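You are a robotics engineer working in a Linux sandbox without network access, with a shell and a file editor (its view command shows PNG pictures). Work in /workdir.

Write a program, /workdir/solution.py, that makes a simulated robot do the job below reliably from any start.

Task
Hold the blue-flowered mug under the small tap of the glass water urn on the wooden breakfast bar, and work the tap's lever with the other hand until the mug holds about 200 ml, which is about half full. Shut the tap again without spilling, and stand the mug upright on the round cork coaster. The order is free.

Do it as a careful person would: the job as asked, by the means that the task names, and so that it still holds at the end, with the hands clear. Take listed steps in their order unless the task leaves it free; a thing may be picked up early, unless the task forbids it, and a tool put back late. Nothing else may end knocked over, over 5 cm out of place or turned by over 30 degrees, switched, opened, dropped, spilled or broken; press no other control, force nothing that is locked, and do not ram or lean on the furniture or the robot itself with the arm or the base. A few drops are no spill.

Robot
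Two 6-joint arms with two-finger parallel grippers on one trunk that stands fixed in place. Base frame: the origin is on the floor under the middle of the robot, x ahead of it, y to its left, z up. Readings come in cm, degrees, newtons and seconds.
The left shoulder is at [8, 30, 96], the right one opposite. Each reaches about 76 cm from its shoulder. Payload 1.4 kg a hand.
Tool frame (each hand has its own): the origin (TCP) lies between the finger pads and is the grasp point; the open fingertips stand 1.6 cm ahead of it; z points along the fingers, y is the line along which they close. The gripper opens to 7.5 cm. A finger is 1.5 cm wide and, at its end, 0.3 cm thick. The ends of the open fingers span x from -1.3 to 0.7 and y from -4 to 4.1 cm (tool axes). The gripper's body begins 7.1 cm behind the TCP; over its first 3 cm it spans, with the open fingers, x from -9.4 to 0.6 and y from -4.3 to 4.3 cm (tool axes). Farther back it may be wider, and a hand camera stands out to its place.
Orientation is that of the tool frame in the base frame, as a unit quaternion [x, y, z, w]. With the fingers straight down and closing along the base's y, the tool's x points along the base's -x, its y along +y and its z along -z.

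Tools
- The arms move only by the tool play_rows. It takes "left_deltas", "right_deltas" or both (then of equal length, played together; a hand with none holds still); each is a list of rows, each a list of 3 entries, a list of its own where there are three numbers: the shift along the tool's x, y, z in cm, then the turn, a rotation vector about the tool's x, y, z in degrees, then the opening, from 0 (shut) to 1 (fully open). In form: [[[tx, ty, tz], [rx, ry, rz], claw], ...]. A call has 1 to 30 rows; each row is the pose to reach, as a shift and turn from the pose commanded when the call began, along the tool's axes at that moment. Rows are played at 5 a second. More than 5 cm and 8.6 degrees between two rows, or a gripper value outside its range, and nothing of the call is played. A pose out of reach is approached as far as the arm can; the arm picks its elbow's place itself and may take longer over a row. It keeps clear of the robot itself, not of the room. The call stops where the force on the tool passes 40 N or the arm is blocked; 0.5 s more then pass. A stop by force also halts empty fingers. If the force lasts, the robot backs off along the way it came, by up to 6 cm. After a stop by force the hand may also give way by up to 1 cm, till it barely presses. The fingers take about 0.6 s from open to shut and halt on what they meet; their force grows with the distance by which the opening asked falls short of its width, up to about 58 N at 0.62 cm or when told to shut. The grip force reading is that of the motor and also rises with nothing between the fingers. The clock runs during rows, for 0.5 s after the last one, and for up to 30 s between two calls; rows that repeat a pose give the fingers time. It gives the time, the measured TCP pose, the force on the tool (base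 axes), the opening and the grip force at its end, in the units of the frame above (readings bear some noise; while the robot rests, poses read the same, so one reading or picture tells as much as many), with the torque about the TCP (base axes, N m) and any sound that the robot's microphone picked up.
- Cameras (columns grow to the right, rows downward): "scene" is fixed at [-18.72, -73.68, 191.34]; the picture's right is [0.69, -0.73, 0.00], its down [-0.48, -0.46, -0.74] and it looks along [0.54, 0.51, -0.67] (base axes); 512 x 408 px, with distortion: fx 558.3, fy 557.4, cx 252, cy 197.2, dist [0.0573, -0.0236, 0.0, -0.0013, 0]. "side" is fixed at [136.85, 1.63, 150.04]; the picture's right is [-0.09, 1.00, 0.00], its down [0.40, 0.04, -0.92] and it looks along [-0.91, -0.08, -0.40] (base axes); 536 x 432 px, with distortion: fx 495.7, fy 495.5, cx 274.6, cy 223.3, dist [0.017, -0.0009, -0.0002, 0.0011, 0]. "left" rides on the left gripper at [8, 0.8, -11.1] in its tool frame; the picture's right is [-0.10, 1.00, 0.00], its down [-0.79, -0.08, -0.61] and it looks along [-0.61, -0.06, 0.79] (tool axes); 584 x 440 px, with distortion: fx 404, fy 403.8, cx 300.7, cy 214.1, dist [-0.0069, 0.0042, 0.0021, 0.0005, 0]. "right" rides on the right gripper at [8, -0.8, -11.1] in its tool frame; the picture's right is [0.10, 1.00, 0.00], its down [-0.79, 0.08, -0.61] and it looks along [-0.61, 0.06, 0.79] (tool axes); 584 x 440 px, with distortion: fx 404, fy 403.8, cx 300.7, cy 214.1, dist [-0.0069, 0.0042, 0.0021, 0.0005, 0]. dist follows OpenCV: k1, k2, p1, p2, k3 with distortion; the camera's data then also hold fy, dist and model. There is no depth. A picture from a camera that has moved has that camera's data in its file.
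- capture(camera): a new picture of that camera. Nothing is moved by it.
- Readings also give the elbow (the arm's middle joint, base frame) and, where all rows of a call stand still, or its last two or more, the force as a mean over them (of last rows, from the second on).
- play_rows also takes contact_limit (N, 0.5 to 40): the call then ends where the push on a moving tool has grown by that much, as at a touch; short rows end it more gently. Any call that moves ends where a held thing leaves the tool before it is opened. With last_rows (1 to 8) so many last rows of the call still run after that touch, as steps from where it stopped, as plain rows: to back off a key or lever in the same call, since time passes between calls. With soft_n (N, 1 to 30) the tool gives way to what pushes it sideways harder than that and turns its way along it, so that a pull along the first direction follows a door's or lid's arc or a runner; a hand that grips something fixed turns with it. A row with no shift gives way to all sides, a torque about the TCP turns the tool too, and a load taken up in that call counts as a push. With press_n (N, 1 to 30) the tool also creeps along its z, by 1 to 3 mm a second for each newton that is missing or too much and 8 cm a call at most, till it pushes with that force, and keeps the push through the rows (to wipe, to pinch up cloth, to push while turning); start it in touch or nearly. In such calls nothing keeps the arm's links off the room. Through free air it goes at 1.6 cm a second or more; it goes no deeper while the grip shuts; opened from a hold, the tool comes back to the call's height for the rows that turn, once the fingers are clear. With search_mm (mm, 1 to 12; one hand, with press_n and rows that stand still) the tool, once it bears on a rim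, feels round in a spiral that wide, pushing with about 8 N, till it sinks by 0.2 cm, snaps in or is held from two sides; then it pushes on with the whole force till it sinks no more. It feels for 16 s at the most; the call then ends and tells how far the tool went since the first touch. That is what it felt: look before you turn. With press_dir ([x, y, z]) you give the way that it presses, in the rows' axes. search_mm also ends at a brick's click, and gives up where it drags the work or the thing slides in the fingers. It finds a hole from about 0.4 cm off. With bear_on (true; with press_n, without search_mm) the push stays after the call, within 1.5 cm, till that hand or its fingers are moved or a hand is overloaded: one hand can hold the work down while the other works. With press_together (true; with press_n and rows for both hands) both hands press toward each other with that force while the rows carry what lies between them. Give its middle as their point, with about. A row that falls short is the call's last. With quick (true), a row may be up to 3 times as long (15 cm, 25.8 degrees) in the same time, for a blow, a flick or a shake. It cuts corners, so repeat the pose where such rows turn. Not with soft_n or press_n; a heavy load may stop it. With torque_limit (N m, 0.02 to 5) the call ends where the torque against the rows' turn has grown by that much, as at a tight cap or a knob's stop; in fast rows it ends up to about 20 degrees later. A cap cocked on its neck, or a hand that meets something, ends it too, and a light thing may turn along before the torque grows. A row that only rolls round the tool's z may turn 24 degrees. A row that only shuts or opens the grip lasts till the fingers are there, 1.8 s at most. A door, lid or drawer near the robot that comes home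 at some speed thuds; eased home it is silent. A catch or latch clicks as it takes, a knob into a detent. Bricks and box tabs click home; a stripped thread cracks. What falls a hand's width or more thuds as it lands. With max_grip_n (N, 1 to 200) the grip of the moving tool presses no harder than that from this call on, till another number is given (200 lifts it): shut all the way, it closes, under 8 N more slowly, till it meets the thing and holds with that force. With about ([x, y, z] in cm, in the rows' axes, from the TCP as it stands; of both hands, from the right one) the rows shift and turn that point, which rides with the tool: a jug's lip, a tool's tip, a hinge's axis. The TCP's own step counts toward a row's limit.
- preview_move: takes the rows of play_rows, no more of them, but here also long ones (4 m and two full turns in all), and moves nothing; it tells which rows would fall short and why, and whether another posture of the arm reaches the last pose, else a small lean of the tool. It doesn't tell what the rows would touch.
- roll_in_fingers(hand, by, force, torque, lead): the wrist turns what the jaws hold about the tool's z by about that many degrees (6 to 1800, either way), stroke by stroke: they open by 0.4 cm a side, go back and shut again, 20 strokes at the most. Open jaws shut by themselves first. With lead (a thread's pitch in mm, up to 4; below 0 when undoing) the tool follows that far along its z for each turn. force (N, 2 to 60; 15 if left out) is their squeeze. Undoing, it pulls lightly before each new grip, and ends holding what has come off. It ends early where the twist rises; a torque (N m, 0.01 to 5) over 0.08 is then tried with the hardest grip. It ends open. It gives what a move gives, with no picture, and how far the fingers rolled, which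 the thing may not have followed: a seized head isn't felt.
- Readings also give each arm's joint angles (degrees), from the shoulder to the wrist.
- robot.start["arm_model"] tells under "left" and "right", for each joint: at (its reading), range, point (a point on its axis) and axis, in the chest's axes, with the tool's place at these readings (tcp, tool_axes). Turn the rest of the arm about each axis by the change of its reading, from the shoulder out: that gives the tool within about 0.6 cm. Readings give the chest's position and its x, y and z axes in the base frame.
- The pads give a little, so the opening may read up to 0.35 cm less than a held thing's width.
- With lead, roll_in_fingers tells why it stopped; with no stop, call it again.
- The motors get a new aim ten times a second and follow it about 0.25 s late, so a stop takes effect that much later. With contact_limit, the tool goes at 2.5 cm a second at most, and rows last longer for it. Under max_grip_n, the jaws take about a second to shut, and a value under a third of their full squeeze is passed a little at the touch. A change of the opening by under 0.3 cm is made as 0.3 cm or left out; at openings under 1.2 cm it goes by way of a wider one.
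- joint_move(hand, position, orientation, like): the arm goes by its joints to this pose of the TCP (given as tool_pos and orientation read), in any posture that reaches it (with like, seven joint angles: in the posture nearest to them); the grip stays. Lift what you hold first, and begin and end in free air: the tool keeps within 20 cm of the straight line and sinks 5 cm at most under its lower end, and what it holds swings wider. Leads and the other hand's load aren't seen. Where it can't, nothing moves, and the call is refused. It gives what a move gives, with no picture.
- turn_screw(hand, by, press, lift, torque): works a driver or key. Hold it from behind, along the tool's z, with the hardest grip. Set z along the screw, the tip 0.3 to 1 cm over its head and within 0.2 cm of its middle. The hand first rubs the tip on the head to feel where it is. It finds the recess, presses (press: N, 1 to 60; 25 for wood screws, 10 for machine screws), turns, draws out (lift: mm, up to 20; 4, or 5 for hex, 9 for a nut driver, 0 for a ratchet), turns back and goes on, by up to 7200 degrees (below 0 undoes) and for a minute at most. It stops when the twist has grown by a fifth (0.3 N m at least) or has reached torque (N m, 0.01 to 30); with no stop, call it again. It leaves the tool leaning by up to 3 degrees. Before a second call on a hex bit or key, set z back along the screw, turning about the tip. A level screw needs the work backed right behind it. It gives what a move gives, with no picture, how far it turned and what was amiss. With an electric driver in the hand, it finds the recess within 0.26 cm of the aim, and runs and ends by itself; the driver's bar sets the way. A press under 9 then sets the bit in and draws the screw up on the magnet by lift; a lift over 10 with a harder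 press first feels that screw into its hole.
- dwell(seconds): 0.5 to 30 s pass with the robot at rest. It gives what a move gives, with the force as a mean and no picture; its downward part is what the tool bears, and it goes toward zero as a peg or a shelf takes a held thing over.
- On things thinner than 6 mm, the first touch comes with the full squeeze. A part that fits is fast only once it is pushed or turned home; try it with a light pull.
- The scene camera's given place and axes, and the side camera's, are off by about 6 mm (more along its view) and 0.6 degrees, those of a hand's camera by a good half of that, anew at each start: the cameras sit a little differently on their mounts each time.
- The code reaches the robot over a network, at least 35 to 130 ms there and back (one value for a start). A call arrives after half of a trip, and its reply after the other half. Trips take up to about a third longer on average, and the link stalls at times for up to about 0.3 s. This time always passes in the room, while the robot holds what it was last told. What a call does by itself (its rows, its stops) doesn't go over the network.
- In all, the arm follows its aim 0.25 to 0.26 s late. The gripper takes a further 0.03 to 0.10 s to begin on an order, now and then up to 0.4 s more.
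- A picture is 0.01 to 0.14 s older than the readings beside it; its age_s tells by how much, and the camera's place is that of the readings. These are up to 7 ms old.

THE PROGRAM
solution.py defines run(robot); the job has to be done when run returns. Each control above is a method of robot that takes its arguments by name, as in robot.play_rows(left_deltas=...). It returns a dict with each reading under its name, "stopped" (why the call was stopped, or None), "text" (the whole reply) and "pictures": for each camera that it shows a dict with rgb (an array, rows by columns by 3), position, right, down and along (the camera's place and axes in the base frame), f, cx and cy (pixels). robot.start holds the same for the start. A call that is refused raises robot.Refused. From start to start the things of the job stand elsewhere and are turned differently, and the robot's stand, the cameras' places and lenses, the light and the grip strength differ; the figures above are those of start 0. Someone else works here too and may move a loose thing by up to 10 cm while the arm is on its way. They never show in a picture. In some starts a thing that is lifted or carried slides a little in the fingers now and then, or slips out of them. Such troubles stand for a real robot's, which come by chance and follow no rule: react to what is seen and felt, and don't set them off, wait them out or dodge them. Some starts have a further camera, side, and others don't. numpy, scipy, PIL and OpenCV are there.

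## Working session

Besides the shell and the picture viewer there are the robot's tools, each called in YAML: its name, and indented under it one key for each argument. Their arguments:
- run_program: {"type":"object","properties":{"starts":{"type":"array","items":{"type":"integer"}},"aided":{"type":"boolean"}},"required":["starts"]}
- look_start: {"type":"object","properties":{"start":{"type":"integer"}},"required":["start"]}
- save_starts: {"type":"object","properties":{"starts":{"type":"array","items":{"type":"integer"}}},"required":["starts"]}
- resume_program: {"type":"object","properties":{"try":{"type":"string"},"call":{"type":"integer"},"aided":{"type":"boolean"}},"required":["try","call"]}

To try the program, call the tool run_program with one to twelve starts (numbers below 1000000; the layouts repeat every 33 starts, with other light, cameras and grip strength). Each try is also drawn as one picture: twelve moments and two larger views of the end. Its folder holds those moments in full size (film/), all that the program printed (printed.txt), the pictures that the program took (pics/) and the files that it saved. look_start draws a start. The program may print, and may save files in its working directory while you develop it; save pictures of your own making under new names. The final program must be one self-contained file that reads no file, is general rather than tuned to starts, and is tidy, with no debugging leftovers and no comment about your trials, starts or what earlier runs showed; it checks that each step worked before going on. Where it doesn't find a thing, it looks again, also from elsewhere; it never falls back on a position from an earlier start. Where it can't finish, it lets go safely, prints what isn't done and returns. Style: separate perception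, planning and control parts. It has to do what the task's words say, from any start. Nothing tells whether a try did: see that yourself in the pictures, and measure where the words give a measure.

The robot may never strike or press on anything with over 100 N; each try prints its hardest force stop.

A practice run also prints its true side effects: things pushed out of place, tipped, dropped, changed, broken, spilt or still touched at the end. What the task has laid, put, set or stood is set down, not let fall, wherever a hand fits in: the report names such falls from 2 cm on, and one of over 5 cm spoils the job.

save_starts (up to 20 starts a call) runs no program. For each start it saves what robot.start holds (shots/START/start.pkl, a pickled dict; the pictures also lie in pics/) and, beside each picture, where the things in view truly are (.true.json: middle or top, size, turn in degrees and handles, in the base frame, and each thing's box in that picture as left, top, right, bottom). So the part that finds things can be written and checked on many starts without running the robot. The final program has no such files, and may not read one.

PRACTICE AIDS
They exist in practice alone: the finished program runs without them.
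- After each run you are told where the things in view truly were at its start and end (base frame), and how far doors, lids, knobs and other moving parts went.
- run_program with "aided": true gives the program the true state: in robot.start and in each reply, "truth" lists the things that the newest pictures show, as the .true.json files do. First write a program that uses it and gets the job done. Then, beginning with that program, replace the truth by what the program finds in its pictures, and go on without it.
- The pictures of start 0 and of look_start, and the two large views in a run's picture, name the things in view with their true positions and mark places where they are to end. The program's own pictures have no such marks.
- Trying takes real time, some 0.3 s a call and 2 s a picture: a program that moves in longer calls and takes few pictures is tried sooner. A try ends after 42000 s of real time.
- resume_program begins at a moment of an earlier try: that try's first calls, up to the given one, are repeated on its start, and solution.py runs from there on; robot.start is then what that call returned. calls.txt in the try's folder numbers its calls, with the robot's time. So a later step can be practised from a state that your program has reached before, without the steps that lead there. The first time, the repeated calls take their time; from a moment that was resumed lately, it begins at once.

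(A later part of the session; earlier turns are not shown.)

```bash
cd /workdir; cat src/60_control.py
```

```text
# =====================================================================
# Control: the arms
# =====================================================================

FULL_GAP = 7.5
ROW, CALL_END = 0.2, 0.6  # seconds that a row takes, and that pass after a call's last one


class Hand:
    """One hand. Poses are true poses; the command leads them by what the soft joints give to load and friction."""

    def __init__(self, body, side):
        self.body, self.side, self.arm = body, side, body.rig.arms[side]
        self.opening = FULL_GAP
        self.centre = np.zeros(3)  # of the weight borne, in the tool frame
        self.start_anew()

    def start_anew(self):
        """Takes the present pose for the commanded one, as the robot does after a stop."""
        self.weight, self.arm.bend = 0.0, np.zeros(6)
        self.goal, self.wanted = self.pose, self.joints
        self.trim, self.drift = np.zeros(6), np.zeros(6)
        self.aim, self.aim_known = read_pose(self.body.reading, self.side), False

    @property
    def pose(self):
        return self.arm.true(read_pose(self.body.reading, self.side))

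    @property
    def joints(self):
        return self.arm.joints(self.pose)

    @property
    def gap(self):
        return self.body.reading[f"{self.side}_finger_gap"]

    @property
    def balls(self):
        return self.arm.balls(self.joints, self.gap)

    def command(self, pose):
        """The next pose to command so that the tool goes to this one."""
        q = self.arm.joints(pose) + self.trim
        self.drift = np.clip(self.drift + (q - self.wanted) / 0.2, -1, 1)
        self.goal, self.wanted = pose, q
        sag = self.arm.sag(pose, self.weight, self.centre)
        self.arm.bend = sag * (0, 0, 0, -0.28, -0.28, -0.28)
        return self.arm.as_read(q + sag + self.drift * self.arm.friction(q))

    def commands(self, poses, weight=None):
        """Commands for a pose a row, while the weight borne changes evenly to the one given."""
        weights = np.linspace(self.weight, self.weight if weight is None else weight, len(poses) + 1)[1:]
        return [self.command(pose) for pose, self.weight in zip(poses, weights)]

    def rows(self, aims):
        """Commanded poses in the robot's own terms."""
        return [[step[:3, 3].tolist(), rotvec(step[:3, :3]).tolist(), self.opening / FULL_GAP] for step in inverse(self.aim) @ aims]

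    def follow(self, poses, weight=None):
        self.body.play({self.side: self.commands(poses, weight)})

    def sweep(self, corners):
        """Poses, one a row, along straight lines between joint angles."""
        self.trim[:] = 0
        poses = []
        for a, b in zip(corners, corners[1:]):
            fine = self.arm.pose(np.linspace(a, b, 21))
            rows = 20 * max(max(far / 3.2, angle / 6.5) for far, angle in map(apart, fine, fine[1:]))
            poses += list(self.arm.pose(np.linspace(a, b, int(rows) + 2))[1:])
        return poses + poses[-1:]

    def reach(self, goal, cm=1.2, within=0.25, weight=None):
        """Goes straight to the goal, and takes up what friction leaves of the move."""
        self.follow(between(self.goal, goal, cm, 4.0) + [goal], weight)
        for _ in range(4):
            far, angle = apart(self.pose, goal)
            if far < within and angle < 1.2:
                return
            error = self.arm.joints(goal) - self.joints
            self.trim = np.clip(self.trim + np.clip(error, -1, 1) * (np.abs(error) > 0.1), -2.5, 2.5)
            self.follow([goal] * 2)

    def fingers(self, opening):
        self.opening = opening
        self.body.play({self.side: [self.aim] * 2})
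        return self.gap


class Body:
    """The link to the robot: it plays rows for the hands and takes pictures."""

    def __init__(self, robot):
        self.robot, self.rig, self.reading = robot, Rig(robot.start), robot.start
        self.hands = {side: Hand(self, side) for side in SIDES}
        self.fixed_cameras = [name for name in self.rig.mounts if name not in SIDES]
        self.scene = None

    @property
    def clock(self):
        return self.reading["clock"]

    def play(self, commands):
        """Plays one commanded pose a row for each hand named."""
        rows = {}
        for side, poses in commands.items():
            rows[side] = [self.hands[side].aim]
            for pose in poses:
                rows[side] += between(rows[side][-1], pose, 4.8, 8.4)
        count = max(map(len, rows.values()))
        for first in range(1, count, 30):
            aims = {side: np.array(poses + poses[-1:] * count)[first:min(first + 30, count)] for side, poses in rows.items()}
            try:
                self.reading = self.robot.play_rows(**{f"{side}_deltas": self.hands[side].rows(aims[side]) for side in aims})
            except self.robot.Refused as refusal:
                raise Trouble(f"a move was refused ({refusal})") from refusal
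            for side in aims:
                self.hands[side].aim = aims[side][-1]
            why = self.reading["stopped"] or next((key for key in self.reading if "out of reach" in key), None)
            if why:
                for hand in self.hands.values():
                    hand.start_anew()
                raise Trouble(f"a move ended early ({why})")

    def look(self, name):
        """A new picture, with what the arms and the urn hide in it."""
        picture = self.robot.capture(camera=name)["pictures"][name]
        view = self.rig.view(name, picture, self.hands[name].gap if name in SIDES else None)
        for side in SIDES:
            if side != name:
                view.cover_balls(*self.hands[side].balls)
        if self.scene:
            hide_behind_urn(view, self.scene.urn)
        return view

    def fixed_looks(self):
        return [self.look(name) for name in self.fixed_cameras]

    def obstacles(self, side):
        return [self.scene.from_furniture, self.scene.from_tap, self.scene.from_mug, from_balls(*self.hands[other(side)].balls)]

    def go(self, side, goal):
        """Takes an empty hand to the goal, round whatever is in the way."""
        hand = self.hands[side]
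        if apart(hand.goal, goal) > (0.1, 0.1):
            route = plan_route(hand.arm, hand.goal, goal, RESTS[side], self.obstacles(side), max(hand.gap, hand.opening))
            hand.follow(hand.sweep(route))

    def rest(self, side):
        """Takes an empty hand out of the way; where it comes to stand tells where its command lies."""
        hand = self.hands[side]
        self.go(side, RESTS[side])
        if not hand.aim_known:
            hand.aim, hand.aim_known = hand.aim @ inverse(hand.goal) @ hand.pose, True

    def vantages(self, side, target, distance, elevation):
        obstacles, hand = self.obstacles(side), self.hands[side]
        return plan_vantages(hand.arm, self.rig.camera(side), hand.joints, target, obstacles,
                             [obstacles[0], obstacles[-1]], distance, elevation)

    def visit(self, side, target, distance, elevation, count):
        """Takes a hand to some vantages on the target, one after the other."""
        for vantage in self.vantages(side, target, distance, elevation)[:count]:
            try:
                self.go(side, vantage)
            except NoWay:
                continue
            yield vantage


# =====================================================================
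# Control: looking round
# =====================================================================

# For the left hand, and mirrored for the right: place, heading, pitch, roll and opening.
FIRST_TOUR = [((36, 38, 120), 20, 50, 95, FULL_GAP), ((34, 18, 122), 0, 55, 105, 0), ((34, 28, 134), -5, 70, 110, 0),
              ((36, 24, 116), -10, 42, 45, FULL_GAP), ((36, 26, 118), -35, 55, 0, FULL_GAP),
              ((34, 26, 117), 0, 42, -75, 0), ((34, 34, 118), -15, 50, 75, 0)]
SECOND_TOUR = [((40, 42, 130), 10, 55, 90, 0), ((42, 16, 134), 10, 55, 100, 0), ((38, 22, 128), -20, 45, 60, 0),
               ((36, 36, 124), -30, 40, 0, 0), ((32, 30, 120), -5, 55, 95, 0)]


def mirrored(side, place, heading, pitch, roll):
    sign = 1 if side == "left" else -1
    return frame(np.multiply(place, (1, sign, 1)), hand_axes(sign * heading, pitch, sign * roll))


def raise_hands(body):
    """Draws both hands back from the bar and lifts them over it."""
    commands = {}
    for side, hand in body.hands.items():
        y = hand.pose[1, 3]
        corners = [hand.pose, frame((28, y, 90), hand.pose[:3, :3]), frame((28, y, 104), hand_axes(0, 20)),
                   mirrored(side, (30, 34, 116), 0, 50, 30)]
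        commands[side] = hand.commands(smoothed(corners, 3.0, 6.0, 1))
    body.play(commands)


def tour(body, stops):
    """Pictures from both hands at each of the stops."""
    views = []
    for *where, opening in stops:
        commands = {}
        for side, hand in body.hands.items():
            hand.opening = opening
            commands[side] = hand.commands(hand.sweep([hand.joints, hand.arm.joints(mirrored(side, *where))]))
        body.play(commands)
        views += [body.look(side) for side in SIDES]
    return views


def survey(body):
    """Calibrates the arms and cameras, and finds the things of the job."""
    views = []
    raise_hands(body)
    for stops in (FIRST_TOUR, SECOND_TOUR):
        fresh = tour(body, stops) + body.fixed_looks()
        views += fresh
        pairs = matched_sights(views)
        if not pairs or min(body.rig.calibrate(views, pairs).values()) < 30:
            continue
        bar = find_bar(views, pairs)
        urn = find_urn(views, bar) if bar else None
        if urn is None:
            continue
        for view in fresh:
            hide_behind_urn(view, urn)
        coaster, mug = find_coaster(fresh, bar), find_mug(fresh, bar)
        if coaster is not None and mug is not None:
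            body.scene = Scene(bar, urn, coaster, mug)
            for hand in body.hands.values():
                hand.goal = hand.pose
            return
    raise Trouble("the urn, the mug and the coaster were not all found")


def search(body, find, last_place, free_sides):
    """Looks for a thing all over the bar, from more and more places, till it is found."""
    for turn_number in range(4):
        views = []
        for side in free_sides:
            vantages = body.vantages(side, last_place, 38.0, 40.0)
            if vantages:
                body.go(side, vantages[2 * turn_number % len(vantages)])
                views.append(body.look(side))
                body.rest(side)
        found = find(views + body.fixed_looks(), body.scene.bar)
        if found is not None:
            return found
    raise Trouble("a thing is not to be seen on the bar")
```

```bash
cd /workdir; cat src/65_mug_control.py
```

```text
# =====================================================================
# Control: handling the mug
# =====================================================================

MUG_WEIGHT, WATER_WEIGHT = 2.3, 0.0098  # N, and N per ml
EMPTY_GAP, WIDEST_GAP = 0.12, 1.8  # the fingers' gap on the mug or the lever lies between these


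class Carrier:
    """Takes, carries and sets down the mug, handing it on by way of the bar where one grip will not do."""

    def __init__(self, body):
        self.body, self.scene = body, body.scene
        self.grip = self.pattern = None
        self.in_hand = None  # the mug's pose in the holding tool's frame
        self.floor = None  # the bar's height as the holding hand finds it
        self.water = 0.0

    @property
    def hand(self):
        return self.body.hands[self.grip.side]

    @property
    def weight(self):
        return MUG_WEIGHT + WATER_WEIGHT * self.water

    def off_coaster(self, mug):
        return np.linalg.norm((mug[:3, 3] - self.scene.coaster)[:2])

    def ground(self, mug):
        """The height of the coaster over the bar, if the mug is above it."""
        return COASTER_HEIGHT * (self.off_coaster(mug) < COASTER_RADIUS + MUG_FOOT)

    def lifted(self, mug):
        """The mug's pose, upright and just clear of the bar and of the coaster if that is near."""
        near = self.off_coaster(mug) < COASTER_RADIUS + MUG_FOOT + 3
        return frame((*mug[:2, 3], self.floor + LIFT + COASTER_HEIGHT * near), turn(2, bearing(mug[:3, 0])))

    def sight(self, side, handle=False):
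        """Measures the standing mug with a hand's camera; returns how far it is from where it was expected."""
        view = self.body.look(side)
        mug = fit_mug([view], self.scene.mug, shift=1.3, height=0.5)
        if mug is None:
            raise Trouble("the mug is not where it was")
        if handle:
            turned = with_handle([view] + self.body.fixed_looks(), mug, trust=0.25)
            mug = mug if turned is None else turned
        far, angle = apart(mug, self.scene.mug)
        self.scene.mug = mug
        return far, angle

    def pick_up(self, grip):
        body, hand = self.body, self.body.hands[grip.side]
        body.rest(other(grip.side))
        hand.opening = OPENING
        body.go(grip.side, grip.short_of(self.scene.mug @ grip.tool(), STAND_OFF))
        if self.sight(grip.side, handle=True)[1] > 20:
            raise Trouble("the mug's handle is not where it was")
        for _ in range(3):
            hand.reach(grip.short_of(self.scene.mug @ grip.tool(), HOVER), within=0.4)
            if self.sight(grip.side)[0] < 0.7:
                break
        else:
            raise Trouble("the mug does not keep its place")
        mug = self.scene.mug
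        self.grip, self.in_hand, self.floor = grip, inverse(grip.tool()), mug[2, 3] - self.ground(mug)
        hand.reach(mug @ grip.tool(), cm=0.7)
        if not EMPTY_GAP < hand.fingers(0.0) < WIDEST_GAP:
            raise Trouble("the fingers missed the mug")
        view = body.look(grip.side)
        seated = fit_mug([view], mug, tilt=2.0 if grip.flank else 0.1, shift=0.4, height=0.15)
        mug = mug if seated is None else seated
        self.in_hand, self.pattern = inverse(hand.pose) @ mug, Pattern(view, mug)
        hand.centre = carry(self.in_hand, (0.3, 0, 4.5))
        hand.reach(shifted(hand.goal, LIFT * UP), cm=0.3, within=0.5, weight=self.weight)
        self.check_hold()

    def check_hold(self):
        """Measures how the mug lies in the fingers now."""
        hand = self.hand
        mug = self.pattern.follow(self.body.look(hand.side), hand.pose @ self.in_hand, hand.pose)
        if mug is None or hand.gap < EMPTY_GAP or apart(mug @ self.grip.tool(), hand.pose)[1] > 14:
            raise Trouble("the mug has slipped")
        self.scene.mug, self.in_hand = mug, inverse(hand.pose) @ mug

    def hold_at(self, mug):
        """Brings the held mug to a nearby pose."""
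        self.hand.reach(mug @ inverse(self.in_hand), cm=0.6, within=0.35, weight=self.weight)
        self.scene.mug = self.hand.pose @ self.in_hand

    def carry_along(self, poses):
        """Carries the mug low over the bar and checks the hold on the way, more often when there is water in it."""
        corners = [self.hand.goal @ self.in_hand] + [self.lifted(pose) for pose in poses]
        way = [pose for a, b in zip(corners, corners[1:]) for pose in between(a, b, 2.0, 8.0)]
        for piece in np.array_split(way, np.ceil(len(way) / (3 if self.water else 7))):
            piece = smoothed([self.hand.goal @ self.in_hand, *piece], 1.1, 4.1, 5)
            self.hand.follow([pose @ inverse(self.in_hand) for pose in piece])
            self.check_hold()
        self.hold_at(corners[-1])

    def set_down(self):
        """Lowers the mug till it bears its own weight, lets go and draws back."""
        if self.grip is None:
            return
        hand, grip = self.hand, self.grip
        if hand.opening == 0 and hand.gap > EMPTY_GAP:
            mug = hand.goal @ self.in_hand
            self.scene.mug = frame((*mug[:2, 3], self.floor + self.ground(mug)), turn(2, bearing(mug[:3, 0])))
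            hand.follow(smoothed([hand.goal, self.scene.mug @ inverse(self.in_hand)], 0.35, 2.0, 3))
            hand.follow([shifted(hand.goal, -0.2 * UP)] * 6, weight=0.0)
        self.grip, hand.weight = None, 0.0
        hand.fingers(OPENING)
        hand.follow(smoothed([hand.goal] + [grip.short_of(hand.pose, cm) for cm in (HOVER, STAND_OFF)], 1.0, 4.0, 1))

    def bring(self, goal, grip=None):
        """Carries the mug to the goal pose: held with the grip, or else held in any way in which it can be set down there."""
        for _ in range(8):
            roadmap = Roadmap(self.body.rig.arms, self.scene, goal[:3, 3], self.water > 0)
            ends = roadmap.standing[1]
            if grip:
                ends = roadmap.nodes(grip)[1, np.abs(wrap(roadmap.yaws - bearing(goal[:3, 0]))) < 15]
            first_grip, poses, arrives = roadmap.first_leg(self.grip, ends)
            if self.grip is None:
                self.pick_up(first_grip)
            if arrives and grip:
                poses[-1] = goal
            self.carry_along(poses[1:] or poses)
            if arrives:
                return
            self.set_down()
            self.sight(first_grip.side, handle=True)
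        raise Trouble("the mug does not get there")

    def coaster_in(self, view):
        """Where the coaster is, measured against the mug in the same picture."""
        scene = self.scene
        mug = fit_mug([view], scene.mug, tilt=1.0, shift=1.3, height=0.7)
        if mug is None:
            return None
        view.cover(mug_hull(mug), np.linalg.norm(mug[:3, 3] - view.eye) - MUG_RIM)
        skew = (mug - scene.mug)[:3, 3]
        top = self.floor + COASTER_HEIGHT if self.grip else scene.mug[2, 3]
        coaster = fit_coaster([view], np.r_[scene.coaster[:2], top] + skew, 1.3)
        return None if coaster is None else coaster - skew

    def sight_coaster(self, free_sides):
        """Looks for the coaster under the mug, then anywhere on the bar; returns how far the mug is from its middle."""
        body, scene = self.body, self.scene
        hand_views = (body.look(side) for side in free_sides for _ in body.visit(side, scene.coaster + 3 * UP, 32.0, 42.0, 3))
        fixed_views = (body.look(name) for name in body.fixed_cameras)
        coaster = next((c for c in map(self.coaster_in, itertools.chain(hand_views, fixed_views)) if c is not None), None)
        scene.coaster = search(body, find_coaster, scene.coaster, free_sides) if coaster is None else coaster
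        return self.off_coaster(scene.mug)

    def stand_on_coaster(self):
        body, scene = self.body, self.scene
        nearer_first = sorted(SIDES, key=lambda side: np.linalg.norm(body.hands[side].arm.base - scene.coaster))
        for _ in range(5):
            if self.grip is None and self.off_coaster(scene.mug) < COASTER_RADIUS:
                if self.sight_coaster(nearer_first) < COASTER_RADIUS - MUG_FOOT:
                    return
            self.bring(frame(scene.coaster))
            helper = other(self.grip.side)
            near = self.sight_coaster([helper]) < 3.0
            body.rest(helper)
            if near:
                self.check_hold()
                self.hold_at(self.lifted(frame(scene.coaster, scene.mug[:3, :3])))
                self.set_down()
        raise Trouble("the mug does not stand well on the coaster")

    def find_mug_again(self):
        self.scene.mug = search(self.body, find_mug, carry(self.scene.mug, (0, 0, 5)), SIDES)
```

```bash
cd /workdir; cat src/67_tap_control.py src/70_job.py; cat dev/log.py
```

```text
# =====================================================================
# Control: working the tap
# =====================================================================

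TARGET, TOLERANCE = 200.0, 10.0
FIRST_POUR, BLIND_POUR = 100.0, 45.0
DEAD_ANGLE = 3.0  # no water runs below this
USUAL_FLOW = 0.31  # ml a second for each degree beyond it


class Filler:
    """Fills the held mug in a few pours, looking at the water and learning the flow between them."""

    def __init__(self, carrier):
        self.carrier, self.body, self.scene = carrier, carrier.body, carrier.scene
        self.urn = self.scene.urn  # as the lever hand's camera sees it
        self.station = None
        self.dose = 0.0  # degrees beyond the dead angle, times seconds
        self.flow = USUAL_FLOW
        self.on_lever = self.tap_lost = False

    @property
    def hand(self):
        return self.body.hands[other(self.station.grip.side)]

    def inspect(self):
        """Looks at the tap and the mug together and brings the mug under the spout; returns the lever's angle and the water seen."""
        body, carrier, side = self.body, self.carrier, self.hand.side
        carrier.check_hold()
        if abs(self.scene.mug[2, 3] - carrier.lifted(self.scene.mug)[2, 3]) > 0.5:
            carrier.hold_at(carrier.lifted(self.scene.mug))
        for _ in body.visit(side, carry(self.scene.mug, MUG_HEIGHT * UP), 24.0, 50.0, 5):
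            for _ in range(3):
                view = body.look(side)
                urn, mug = fit_urn([view], self.urn), fit_mug([view], self.scene.mug, tilt=2.0, shift=1.3, height=0.7)
                if urn is None or mug is None:
                    break
                self.urn = urn
                error = (carry(urn, FILL_SPOT) - mug[:3, 3]) * (1, 1, 0)
                if np.linalg.norm(error) < 0.8:
                    return lever_angle(view, urn), water_in(view, mug)
                carrier.hold_at(carrier.lifted(shifted(self.scene.mug, error)))
        self.tap_lost = True
        raise Trouble("the mug is not seen under the tap")

    def take_lever(self, angle):
        hand = self.hand
        hand.opening = 3.0
        self.body.go(hand.side, drawn_back(self.station.lever(self.urn, angle), 4.5))
        urn = fit_urn([self.body.look(hand.side)], self.urn, turned=0.7, shift=0.5, height=0.4)
        self.urn = self.urn if urn is None else urn
        grasp = self.station.lever(self.urn, angle)
        hand.reach(drawn_back(grasp, 3.5), within=0.4)
        self.on_lever = True
        hand.reach(grasp, cm=0.8, within=0.3)
        if not EMPTY_GAP < hand.fingers(0.0) < WIDEST_GAP:
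            self.tap_lost = True
            raise Trouble("the fingers missed the lever")

    def leave_lever(self):
        if self.on_lever:
            self.hand.fingers(3.0)
            self.hand.follow(between(self.hand.goal, drawn_back(self.hand.goal, 5.0), 1.0, 4.0))
            self.on_lever = False

    def heading(self):
        """The hand's heading, counted from the shut lever's."""
        return wrap(bearing(self.hand.pose[:3, 2]) - bearing(-self.urn[:3, 0]))

    def swing(self, start, end, rows):
        self.hand.follow([self.station.lever(self.urn, angle) for angle in np.linspace(start, end, rows + 1)[1:]])

    def shut(self, stop, lag):
        """Turns the lever back and presses it lightly on its stop, which is at the given heading."""
        for extra in (1.5, 3.0, 4.5, 6.0):
            try:
                now = self.heading()
                self.swing(now, stop - lag - extra, int((now - stop) / 7) + 2)
            except Trouble:
                continue
            if self.heading() < stop + 0.7:
                return

    def pour(self, volume):
        """Opens the tap for as long as the volume takes, while the holding arm takes up the weight."""
        body, carrier, holder = self.body, self.carrier, self.carrier.hand
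        self.take_lever(0.0)
        carrier.check_hold()
        stop = self.heading()
        angle = asked = float(np.clip(DEAD_ANGLE + volume / self.flow / 2.5, 10.0, self.station.angle))
        rows, opened = int(asked / 7) + 2, body.clock
        try:
            self.swing(0.0, asked, rows)
            opened, angle = body.clock, self.heading() - stop
            flow = self.flow * max(angle - DEAD_ANGLE, 0.4 * asked)
            while (left := volume / flow - (body.clock - opened) - rows * ROW - CALL_END) > CALL_END and holder.gap > EMPTY_GAP:
                count = int(np.clip(round((left - CALL_END) / ROW), 1, 20))
                poured = flow * (body.clock - opened + count * ROW + CALL_END + rows * ROW / 2)
                holder.follow([holder.goal] * count, carrier.weight + WATER_WEIGHT * poured)
        finally:
            self.shut(stop, float(np.clip(asked - angle, 0.0, 3.0)))
            dose = max(angle - DEAD_ANGLE, 0.0) * (body.clock - opened)
            self.dose += dose
            carrier.water += self.flow * dose
        self.leave_lever()

    def fill(self):
        body, carrier, scene = self.body, self.carrier, self.scene
        if self.tap_lost:
            self.urn = scene.urn = search(body, find_urn, carry(scene.urn, SPOUT), SIDES)
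            self.tap_lost = False
        self.station = plan_station(body.rig.arms, scene)
        body.rest(self.hand.side)
        carrier.bring(self.station.mug(scene.urn), self.station.grip)
        shut_look = 0.0  # the angle at which the lever is seen when it is on its stop
        for _ in range(10):
            angle, water = self.inspect()
            if self.dose and angle > shut_look + DEAD_ANGLE + 1:
                self.take_lever(angle)
                self.shut(self.heading() - angle + shut_look, 1.0)
                self.leave_lever()
                shut_look += 1.0
                continue
            if not self.dose:
                shut_look = np.clip(angle, 0.0, DEAD_ANGLE)
            seen = water is not None and 0.4 < water / max(carrier.water, 1.0) < 2.5
            if seen:
                carrier.water, self.flow = water, water / self.dose
            if carrier.water > TARGET - TOLERANCE:
                body.rest(self.hand.side)
                return
            missing = TARGET - carrier.water
            self.pour(missing if seen else min(missing, BLIND_POUR if self.dose else FIRST_POUR))
        raise Trouble("the mug does not fill")


# =====================================================================
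# The job
# =====================================================================

ATTEMPTS = 12


def withdraw(body, carrier, filler):
    """Leaves the lever, sets the mug down if it is held, and takes both hands away, as far as each of these works."""
    steps = [filler.leave_lever, carrier.set_down] + [partial(body.rest, side) for side in SIDES]
    for step in steps:
        for _ in range(3):
            with suppress(Trouble):
                step()
                break


def run(robot):
    body = Body(robot)
    try:
        survey(body)
    except Trouble as trouble:
        print(f"Nothing is done, as {trouble}.")
        return
    carrier = Carrier(body)
    filler = Filler(carrier)
    todo = [("fill the mug", filler.fill), ("stand it on the coaster", carrier.stand_on_coaster)]
    for attempt in range(ATTEMPTS):
        try:
            if attempt:
                carrier.find_mug_again()
            while todo:
                todo[0][1]()
                todo.pop(0)
        except Trouble as trouble:
            print(f"Could not {todo[0][0]} this time, as {trouble}.")
        withdraw(body, carrier, filler)
        if not todo:
            print(f"The mug stands on the coaster with about {carrier.water:.0f} ml of water.")
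            return
    print("Not done: " + "; ".join(name for name, _ in todo) + ".")


import pickle, time, traceback
np.set_printoptions(precision=2, suppress=True, linewidth=200, legacy="1.25")
_OUT = open("out.txt", "w"); _R = []
def note(*a):
    _OUT.write(" ".join(str(x) for x in a) + "\n"); _OUT.flush()
class Rec:
    def __init__(self, robot):
        self._r = robot; self.start = robot.start; self.Refused = robot.Refused; self.log = [("start", robot.start)]; self.clock = 0; self.marks = []
        self.truth = {t["name"]: t for t in robot.start.get("truth") or []}; self.fresh = set()
    def __getattr__(self, name):
        def call(**kw):
            s = dict(getattr(self._r, name)(**kw)); s["_kw"] = kw
            self.log.append(("cap:" if name == "capture" else name, s)); self.clock = s.get("clock", self.clock)
            self.fresh = {t["name"] for t in s.get("truth") or []}
            self.truth.update({t["name"]: t for t in s.get("truth") or []})
            if s.get("stopped"): note("STOP", len(self.log) - 1, s["stopped"])
            snd = [f"{k}: {v}" for k, v in s.items() if "sound" in k or "hear" in k or "out of reach" in k]
            if snd: note("SOUND", len(self.log) - 1, snd)
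            return s
        return call
def _truths():
    r = _R[0]; out = ""
    if "floral mug" in r.fresh:
        t = r.truth["floral mug"]; out += f" TRUE mug {np.array(t['centre']) - 2.0 * level(t['yaw']) - (0, 0, 5)} yaw {t['yaw']} tilt {t.get('tilt')}"
    if "water filter urn tap" in r.fresh: out += f" lever {r.truth['water filter urn tap']['now']}"
    return out
def _wrap(cls, name, after=None):
    f = getattr(cls, name)
    def g(self, *a, **k):
        r = _R[0]
        if not after: note(f"#{len(r.log) - 1} [{r.clock:.1f}] {name}", *[x for x in a if isinstance(x, (str, float, Grip))])
        out = f(self, *a, **k)
        if after: note(f"  #{len(r.log) - 1} [{r.clock:.1f}] {name}", after(self, out, *a, **k))
        return out
    setattr(cls, name, g)
def _pm(m): return f"{m[:3, 3]} yaw {bearing(m[:3, 0]):.0f} tilt {np.degrees(np.arccos(min(1, m[2, 2]))):.1f}"
for _n in ("pick_up", "carry_along", "set_down", "stand_on_coaster", "find_mug_again"): _wrap(Carrier, _n)
for _n in ("inspect", "take_lever", "pour", "shut"): _wrap(Filler, _n)
def _look(b, v, name):
    r = _R[0]; r.marks.append((len(r.log) - 1, name, v.pose.copy(), None if b.scene is None else (b.scene.mug.copy(), b.scene.coaster.copy(), b.scene.urn.copy()), {s: h.balls for s, h in b.hands.items()}))
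    return name + (_truths() if b.scene else "")
_wrap(Body, "look", _look)
_wrap(Carrier, "sight", lambda c, o, *a, **k: _pm(c.scene.mug))
_wrap(Carrier, "check_hold", lambda c, o: _pm(c.scene.mug) + f" floor {c.floor:.2f} in hand {(c.grip.tool() @ c.in_hand)[:3, 3]} {rotvec((c.grip.tool() @ c.in_hand)[:3, :3])}")
_wrap(Carrier, "coaster_in", lambda c, o, v: f"{o} mug {c.scene.mug[:3, 3]} TRUE {_R[0].truth.get('cork coaster', {}).get('centre')}")
_wrap(Hand, "reach", lambda h, o, goal, **k: f"{h.side} err {h.pose[:3, 3] - goal[:3, 3]} {apart(h.pose, goal)[1]:.1f} trim {h.trim}")
_wrap(Hand, "fingers", lambda h, o, x: f"{h.side} {x} gap {o} F {h.body.reading[h.side + '_contact_force']} off {h.pose[:3, 3] - h.goal[:3, 3]}")
_wrap(Filler, "swing", lambda f, o, a, b, n: f"{a:.1f} -> {b:.1f} got {f.heading():.1f} T {f.body.reading[f.hand.side + '_ft_torque']} F {f.body.reading[f.hand.side + '_contact_force']}")
_wrap(Filler, "inspect", lambda f, o: f"{o} expected {f.carrier.water:.0f} dose {f.dose:.0f} urn {_pm(f.urn)}")
_wrap(Rig, "calibrate", lambda r, o, *a: f"{o} {[r.arms[s].offsets for s in SIDES]}")
_B = []
_wrap(Body, "__init__", lambda b, o, r: _B.append(b))
_print = print
def print(*a): note("PRINT", *a); _print(*a)
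_run = run
def run(robot):
    r = Rec(robot); _R[:] = [r]
    try:
        _run(r)
    except Exception:
        note(traceback.format_exc()); raise
    finally:
        b = _B[0]
        note("END", r.clock, len(r.log), sum(t == "cap:" for t, _ in r.log))
        pickle.dump(r.log, open("log.pkl", "wb"))
        pickle.dump(dict(off={s: b.rig.arms[s].offsets for s in SIDES}, mounts=b.rig.mounts, marks=r.marks, bar=b.scene and b.scene.bar.pose), open("rig.pkl", "wb"))
```

```bash
cd /workdir; cat src/30_bar.py src/35_mug.py src/40_urn.py
```

```text
# =====================================================================
# Perception: the bar and the coaster
# =====================================================================

BAR_WIDTH = 56.0
COASTER_RADIUS, COASTER_HEIGHT = 4.55, 0.7


@dataclass
class Bar:
    """The bar's top. Its frame has x pointing out over the near end, y along that end, and z = 0 on the top."""
    pose: np.ndarray

    @property
    def top(self):
        return self.pose[2, 3]

    def inset(self, points):
        """How far inside the top's edges points lie."""
        local = carry(inverse(self.pose), points)
        return np.minimum(-local[..., 0], BAR_WIDTH / 2 - np.abs(local[..., 1]))

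    def sheet(self, step, length=48.0):
        """Points that cover the near part of the top."""
        return carry(self.pose, grid(np.arange(-length, 0, step), np.arange(-BAR_WIDTH / 2, BAR_WIDTH / 2, step)))


def matched_spots(views, pairs):
    """Where the matched rays cross."""
    spots = []
    for a, b, first, second in pairs:
        ra, rb = first @ views[a].pose[:3, :3].T, second @ views[b].pose[:3, :3].T
        normal, line = np.cross(ra, rb), views[b].eye - views[a].eye
        sine = np.linalg.norm(normal, axis=1) + 1e-9
        far = (np.cross(line, rb) * normal).sum(1) / sine ** 2
        spots.append((views[a].eye + far[:, None] * ra)[(sine > 0.15) & (np.abs(normal @ line) < 0.3 * sine) & (far > 10)])
    return np.vstack(spots)


def laid_flat(view, image, points):
    """An image's values at a sheet of points, and where the view shows them."""
    pixels, shown = view.locate(points)
    return cv2.remap(image, pixels.astype(np.float32), None, cv2.INTER_LINEAR), shown


def likeness(views, points, spots):
    """The share of the views in which points have the colour that the spots have there."""
    total = count = np.zeros(points.shape[:2])
    for view in views:
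        tone = np.dstack([view.light / 0.35, view.cool / 0.12, view.green / 0.07])
        known, shown = laid_flat(view, tone, spots[None])
        if shown.sum() >= 20:
            found, seen = laid_flat(view, tone, points)
            total = total + seen * np.exp(-0.25 * ((found - np.median(known[shown], 0)) ** 2).sum(-1))
            count = count + seen
    return total / np.maximum(count, 2)


def find_bar(views, pairs):
    """The bar's top is the level on which most matched spots lie, as far as it keeps their colour."""
    spots = matched_spots(views, pairs)
    spots = spots[(spots[:, 0] > 30) & (spots[:, 0] < 85) & (np.abs(spots[:, 1]) < 50) & (spots[:, 2] > 70)]
    near = np.abs(spots[:, None, 2] - spots[:, 2]) < 0.6
    if len(spots) == 0 or near.sum(1).max() < 40:
        return None
    spots = spots[near[near.sum(1).argmax()]]
    middle = np.median(spots, 0)
    steps = np.arange(-60, 60, 0.5)
    gain = likeness(views, middle + grid(steps, steps), spots) - 0.5
    best = (0.0, None)
    for heading in np.arange(110.0, 250.5, 1.0):
        cells = sample(gain.T, (grid(steps[20:-20], steps)[..., :2] @ turn(2, heading)[:2, :2].T + 60) * 2)
        sums = ndimage.uniform_filter1d(cells.cumsum(0), int(2 * BAR_WIDTH) + 1, 1, mode="nearest")
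        sums[60:] -= 0.5 * sums[:-60].copy()
        end, across = np.unravel_index(sums.argmax(), sums.shape)
        if sums[end, across] > best[0]:
            best = (sums[end, across], frame(middle, turn(2, heading)) @ frame((steps[20 + end], steps[across], 0)))
    return Bar(best[1]) if best[0] > 5 else None


def fit_coaster(views, place, spread=0.8):
    """The middle of the coaster's top, if it lies near the place."""
    rim = Edges.ring(COASTER_RADIUS, 0.0, np.arange(0, 360, 6.0))
    shift, share, seen = fit_outline(views, lambda x, view: rim.moved(frame(place + x)), lambda drop: drop("light") / 0.2,
                                     (spread, spread, 0.2), (0, 1))
    note("   fit_coaster", [v.name for v in views], shift, round(share, 2), seen)
    return place + shift if share > 0.35 and seen >= 20 else None


def find_coaster(views, bar):
    """The coaster is the light brown disc on the bar."""
    places = bar.sheet(0.7, 42.0) + COASTER_HEIGHT * UP
    around = level(np.arange(0, 360, 20.0))
    steps, count = 0.0, 0.0
    for view in views:
        inner, seen = view.values("light", places[:, :, None] + (COASTER_RADIUS - 0.9) * around)
        outer, too = view.values("light", places[:, :, None] + (COASTER_RADIUS + 1.1) * around)
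        brown = view.values("china", places[:, :, None] + (COASTER_RADIUS - 0.9) * around)[0] < 0.75
        steps = steps + (seen & too) * np.where(brown, np.clip((inner - outer) / 0.2, -1, 1), -0.3)
        count = count + (seen & too)
    scores = np.sort(steps / np.maximum(count, max(1, len(views) / 5)), -1)[..., :-3].mean(-1)
    note("   find_coaster", scores.max().round(2))
    return fit_coaster(views, places.reshape(-1, 3)[scores.argmax()]) if scores.max() > 0.35 else None


# =====================================================================
# Perception: the mug and the water in it
# =====================================================================

# The mug's frame has its origin in the middle of the foot and x towards the handle.
MUG_HEIGHT, MUG_FOOT, MUG_RIM, MUG_WALL, MUG_FLOOR = 10.0, 3.08, 4.22, 0.25, 0.65
HANDLE = np.array([(4.3, 0, 8.7), (5.9, 0, 9.15), (7.1, 0, 8.6), (7.75, 0, 7.2), (6.4, 0, 4.1), (3.8, 0, 2.5)])


def mug_radius(height):
    return MUG_FOOT + (MUG_RIM - MUG_FOOT) * height / MUG_HEIGHT


def mug_hull(pose):
    around = level(np.arange(0, 360, 15))
    return carry(pose, np.vstack([MUG_FOOT * around, MUG_RIM * around + MUG_HEIGHT * UP]))


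def mug_outline(pose, view):
    """The silhouette of the mug's body."""
    eye = carry(inverse(pose), view.eye)
    facing = bearing(eye)
    half = np.degrees(np.arccos(np.clip(mug_radius(eye[2]) / np.hypot(*eye[:2]), -1, 1)))
    arc = np.linspace(-0.95, 0.95, 20)
    flanks = [Edges.line(MUG_FOOT * out, MUG_RIM * out + MUG_HEIGHT * UP, out, 24)
              for out in level(facing + half * np.array([-1, 1]))]
    foot = Edges.ring(MUG_FOOT, 0.1, facing + arc * half)
    rim = Edges.ring(MUG_RIM, MUG_HEIGHT - 0.1, facing + (180 + arc * (180 - half) if eye[2] > MUG_HEIGHT else arc * half))
    return Edges.join(flanks + [replace(foot, out=foot.out - 2 * UP), replace(rim, out=rim.out + 3 * UP)]).moved(pose)


def mug_edge(drop):
    return (np.maximum(drop("china"), 0) + np.abs(drop("blue"))) / 0.6 + np.maximum(-drop("green"), 0) / 0.5


def fit_mug(views, pose, tilt=0.1, shift=1.0, height=0.4):
    """The mug's pose, if it is near the given one; its handle's bearing is left as it is."""
    def placed(x):
        return pose @ frame(5 * UP) @ nudge((x[0], x[1], 0, *x[2:])) @ frame(-5 * UP)

    x, share, seen = fit_outline(views, lambda x, view: mug_outline(placed(x), view), mug_edge,
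                                 (tilt, tilt, shift, shift, height), (2, 3, 4))
    inside = carry(placed(x), 0.8 * mug_hull(frame()) * (1, 1, 0) + np.linspace(1, 9.8, 48)[:, None] * UP)
    china, shown = np.sum([view.values("china", inside) for view in views], (0, 2))
    note("   fit_mug", [v.name for v in views] if len(views) < 4 else len(views), x, round(share, 2), seen, round(china / max(shown, 1), 2), shown)
    return placed(x) if share > 0.25 and seen >= 20 and china > 0.8 * shown else None


def mug_scores(view, places):
    """How much a view looks like the blue and white mug standing at each of the places."""
    toward = unit((view.eye - places) * (1, 1, 0))[..., None, :]
    across = np.cross(toward, UP)
    heights, offsets = (a.reshape(-1, 1) for a in np.meshgrid([1.5, 3.5, 5.5, 7.5, 9.0], [-0.65, 0.0, 0.65]))
    inside = places[..., None, :] + heights * UP + mug_radius(heights) * (offsets * across + 0.6 * toward)
    heights, offsets = (a.reshape(-1, 1) for a in np.meshgrid([0.5, 3.0, 5.5, 8.0], [-1.35, 1.35]))
    outside = places[..., None, :] + np.concatenate([heights * UP + mug_radius(heights) * offsets * across,
                                                     5.0 * toward + np.array([[-1.5], [1.5]]) * across], -2)
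    china, shown = view.values("china", inside)
    beside, clear = view.values("china", outside)
    flowers = np.minimum(view.values("flowers", inside)[0].mean(-1) / 0.1, 1)
    return 2 * (china - 0.8 * shown).mean(-1) + (0.6 * clear - beside).mean(-1) + 0.4 * flowers


def handle_scores(view, pose, bearings):
    """How much a view shows a handle at each of the bearings, which are counted from the pose's x."""
    line = np.vstack([np.linspace(a, b, 5, endpoint=False) for a, b in zip(HANDLE, HANDLE[1:])])
    points = carry(pose, line @ np.swapaxes(turn(2, bearings), 1, 2))
    across = unit(np.cross(np.gradient(points, axis=1), points - view.eye))
    middle, shown = view.values("china", points)
    beside_body = middle - 0.4 - 0.3 * sum(view.values("china", points + s * across)[0] for s in (-0.75, 0.75))
    light = [view.values("light", points + s * across)[0] for s in (-0.6, -0.15, 0.15, 0.6)]
    ridge = np.clip(np.minimum(light[1] - light[0], light[2] - light[3]) / 0.3, -0.3, 1) - view.values("flowers", points)[0]
    in_front = (points - pose[:3, 3]) @ unit((view.eye - pose[:3, 3]) * (1, 1, 0)) > 3
    over_body = sample(view.shadow(mug_hull(pose)).astype(np.float32), view.project(points)) > 0.5
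    return (shown * np.where(over_body, 0.4 * in_front * ridge, beside_body)).mean(1)


def with_handle(views, pose, trust=0.0):
    """The mug's pose turned to where the views show its handle; trust is how much its present bearing counts."""
    bearings = np.arange(-180, 180, 2.0)
    votes = trust * np.exp(-0.5 * (bearings / 15) ** 2)
    for view in views:
        own = fit_mug([view], pose, shift=0.4, height=0.3)
        if own is not None:
            votes += handle_scores(view, own, bearings)
    votes = ndimage.gaussian_filter1d(votes, 1.5, mode="wrap")
    best = bearings[votes.argmax()]
    note("   handle", best, votes.max().round(2), votes[np.abs(wrap(bearings - best)) > 25].max().round(2))
    sure = votes.max() > votes[np.abs(wrap(bearings - best)) > 25].max() + 0.08
    return pose @ frame(axes=turn(2, best)) if sure else None


def find_mug(views, bar):
    """The pose of the mug, wherever it stands on the bar."""
    places = bar.sheet(1.0, 42.0) + 0.3 * UP
    scores = sum(mug_scores(view, places) for view in views)
    note("   find_mug", scores.max().round(2))
    pose = fit_mug(views, frame(places.reshape(-1, 3)[scores.argmax()]), shift=1.5) if scores.max() > 0.7 else None
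    return None if pose is None else with_handle(views, pose)


class Pattern:
    """The flowers on the near side of the mug, by which its slides in the fingers are followed."""

    SPREAD = np.array([4.0, 6.0, 4.0, 0.3, 0.2, 0.3])

    def __init__(self, view, mug):
        heights = np.arange(0.8, 9.7, 0.25)[:, None, None]
        out = level(bearing(carry(inverse(mug), view.eye)) + np.arange(-60, 61, 4.0))
        points = mug_radius(heights) * out + heights * UP
        pixels, shown = view.locate(carry(mug, points))
        self.points, self.tones = points[shown], sample(cv2.GaussianBlur(view.flowers, (0, 0), 4), pixels[shown])

    def follow(self, view, mug, tool):
        """The mug's pose, if it has stayed near the given one in the tool's pinch."""
        image = cv2.GaussianBlur(view.flowers, (0, 0), 4)

        def placed(x):
            return tool @ nudge(x * self.SPREAD) @ inverse(tool) @ mug

        def tones(x):
            return sample(image, view.project(carry(placed(x), self.points)))

        x = least_squares(lambda x: np.r_[3 * (tones(x) - self.tones), x], np.zeros(6), loss="soft_l1", max_nfev=30).x
        alike = np.corrcoef(tones(x), self.tones)[0, 1]
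        note("   pattern", x * self.SPREAD, round(alike, 2), len(self.points))
        return placed(x) if alike > 0.5 else None


def volume_at(height):
    """What the mug holds when the water stands at a height over its foot."""
    a, b = mug_radius(MUG_FLOOR) - 0.6 * MUG_WALL, mug_radius(height) - 0.6 * MUG_WALL
    return np.pi / 3 * (height - MUG_FLOOR) * (a * a + a * b + b * b)


def water_in(view, pose):
    """The volume of water, from the dark, greenish line that its surface draws round the far inner wall."""
    eye = carry(inverse(pose), view.eye)
    heights = np.arange(1.5, 9.6, 0.05)
    out = level(bearing(eye) + 180 + np.linspace(-75, 75, 61))
    z = (heights[:, None] - (mug_radius(heights)[:, None] - MUG_WALL) * (out @ pose[2, :3]))[..., None]
    rings = (mug_radius(z) - MUG_WALL) * out + z * UP
    at_rim = rings + (eye - rings) * (MUG_HEIGHT - z) / (eye[2] - z)
    light, shown = view.values("light", carry(pose, rings))
    green = view.values("green", carry(pose, rings))[0]
    shown &= np.hypot(at_rim[..., 0], at_rim[..., 1]) < MUG_RIM - MUG_WALL - 0.2
    line = light[10:] + light[:-10] - 2 * light[5:-5] + 2 * (green[4:-6] - green[10:])
    shown = shown[10:] & shown[5:-5] & shown[:-10]
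    strength = np.array([np.median(row[ok]) if ok.sum() >= 12 else 0.0 for row, ok in zip(line, shown)])
    clear = (strength == ndimage.maximum_filter1d(strength, 21)) & (strength > max(0.08, 0.55 * strength.max()))
    note("   water", [(round(h, 2), round(s, 2)) for h, s in zip(heights[5:-5].tolist(), strength.tolist()) if s > 0.04 and s == strength[np.abs(heights[5:-5] - h) < 0.5].max()], "lowest", heights[5:-5][shown.sum(1) >= 12][:1])
    return float(volume_at(heights[5:-5][clear][-1] + 0.1)) if clear.any() else None


# =====================================================================
# Perception: the urn and its tap
# =====================================================================

# The urn's frame has its origin on the bar under the lever's pivot and x along the shut lever.
URN_AXIS = np.array([-12.3, 0.0, 0.0])
STAND_RADIUS, STAND_UNDER, STAND_TOP = 9.85, 12.35, 13.85
LEGS = URN_AXIS + 8.0 * level(np.arange(45, 360, 90))
GLASS_RADIUS, GLASS_TOP = 8.75, 25.0
PIPE_HEIGHT, PIPE_RADIUS = 15.8, 0.66
SPOUT = np.array([1.5, 0.0, 13.6])
LEVER_HEIGHT, LEVER_LENGTH, LEVER_RADIUS = 18.15, 4.96, 0.47


def stand_outline(eye):
    facing = bearing(eye - URN_AXIS) + np.linspace(-60, 60, 20)
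    parts = [Edges.ring(STAND_RADIUS, z, facing).moved(frame(URN_AXIS)) for z in (STAND_UNDER, STAND_TOP)]
    for leg in LEGS:
        edges = Edges.rod(leg + 0.5 * UP, leg + STAND_UNDER * UP, 1.05, eye, 8)
        sight = edges.points + (eye - edges.points) * (STAND_UNDER - edges.points[:, 2:]) / (eye[2] - edges.points[:, 2:])
        parts.append(replace(edges, seen=np.hypot(*(sight - URN_AXIS)[:, :2].T) > STAND_RADIUS + 0.3))
    return Edges.join(parts)


def lever_outline(eye, angle):
    lever = level(angle)
    tip = LEVER_LENGTH * lever + LEVER_HEIGHT * UP
    end = 0.3 * unit(np.cross(lever, eye - tip))
    return Edges.join([Edges.rod(tip - 5.2 * lever, tip - 0.3 * lever, LEVER_RADIUS, eye, 16),
                       Edges.line(tip - end, tip + end, lever, 4)])


def tap_outline(eye):
    return Edges.join([lever_outline(eye, 0.0), Edges.rod((-3.2, 0, PIPE_HEIGHT), (-0.9, 0, PIPE_HEIGHT), PIPE_RADIUS, eye, 6),
                       Edges.rod(SPOUT + 0.2 * UP, SPOUT + 1.1 * UP, PIPE_RADIUS, eye, 4)])


def any_edge(drop):
    return np.hypot(drop("light"), drop("cool")) / 0.3


def hide_behind_urn(view, pose):
    around = level(np.arange(0, 360, 15))
    hull = URN_AXIS + np.vstack([STAND_RADIUS * around + STAND_UNDER * UP, GLASS_RADIUS * around + GLASS_TOP * UP])
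    view.cover(carry(pose, hull), np.linalg.norm(carry(pose, hull.mean(0)) - view.eye) + 10)


def fit_urn(views, pose, turned=2.0, shift=1.0, height=0.5):
    """The urn's pose, if it is near the given one."""
    def placed(x):
        return pose @ frame(URN_AXIS / 2) @ frame(x[1:], turn(2, x[0])) @ frame(-URN_AXIS / 2)

    def outline(x, view):
        eye = carry(inverse(placed(x)), view.eye)
        return Edges.join([stand_outline(eye), tap_outline(eye)]).moved(placed(x))

    x, share, seen = fit_outline(views, outline, any_edge, (turned, shift, shift, height), (1, 2, 3))
    note("   fit_urn", [v.name for v in views] if len(views) < 4 else len(views), x, round(share, 2), seen)
    return placed(x) if share > 0.4 and seen >= 40 else None


def lever_angle(view, urn):
    """How far the lever stands open."""
    angles = np.arange(-6, 50, 1.0)
    scores = []
    for angle in angles:
        edges = lever_outline(carry(inverse(urn), view.eye), angle).moved(urn)
        strength = edge_profiles(view, edges, any_edge, np.arange(-1, 1.1, 0.5))[2]
        scores.append((np.minimum(strength, 2).mean(1) * view.locate(edges.points)[1]).mean())
    note("   lever", angles[np.argmax(scores)], np.max(scores).round(2))
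    return angles[np.argmax(scores)]


def urn_scores(view, places):
    """How much a view looks like the urn, clear water over a wooden stand, with its axis at each of the places."""
    toward = unit((view.eye - places) * (1, 1, 0))[..., None, :]
    angles = np.radians(np.linspace(-65, 65, 7))[:, None]
    out = np.cos(angles) * toward + np.sin(angles) * np.cross(toward, UP)
    score = 0.0
    for radius, height, sign in ((STAND_RADIUS, 13.1, -2), (GLASS_RADIUS, 16.0, 1), (GLASS_RADIUS, 19.0, 0.5), (GLASS_RADIUS, 22.0, 0.5)):
        china, shown = view.values("china", places[..., None, :] + radius * out + height * UP)
        score = score + sign * (china - 0.65 * shown).mean(-1)
    return score


def find_urn(views, bar):
    """The urn's pose; the search begins with the tap pointing at the bar's near end."""
    places = bar.sheet(1.0)
    scores = sum(urn_scores(view, places) for view in views)
    return fit_urn(views, frame(places.reshape(-1, 3)[scores.argmax()], bar.pose[:3, :3]) @ frame(-URN_AXIS), 4.0, 1.6)
```

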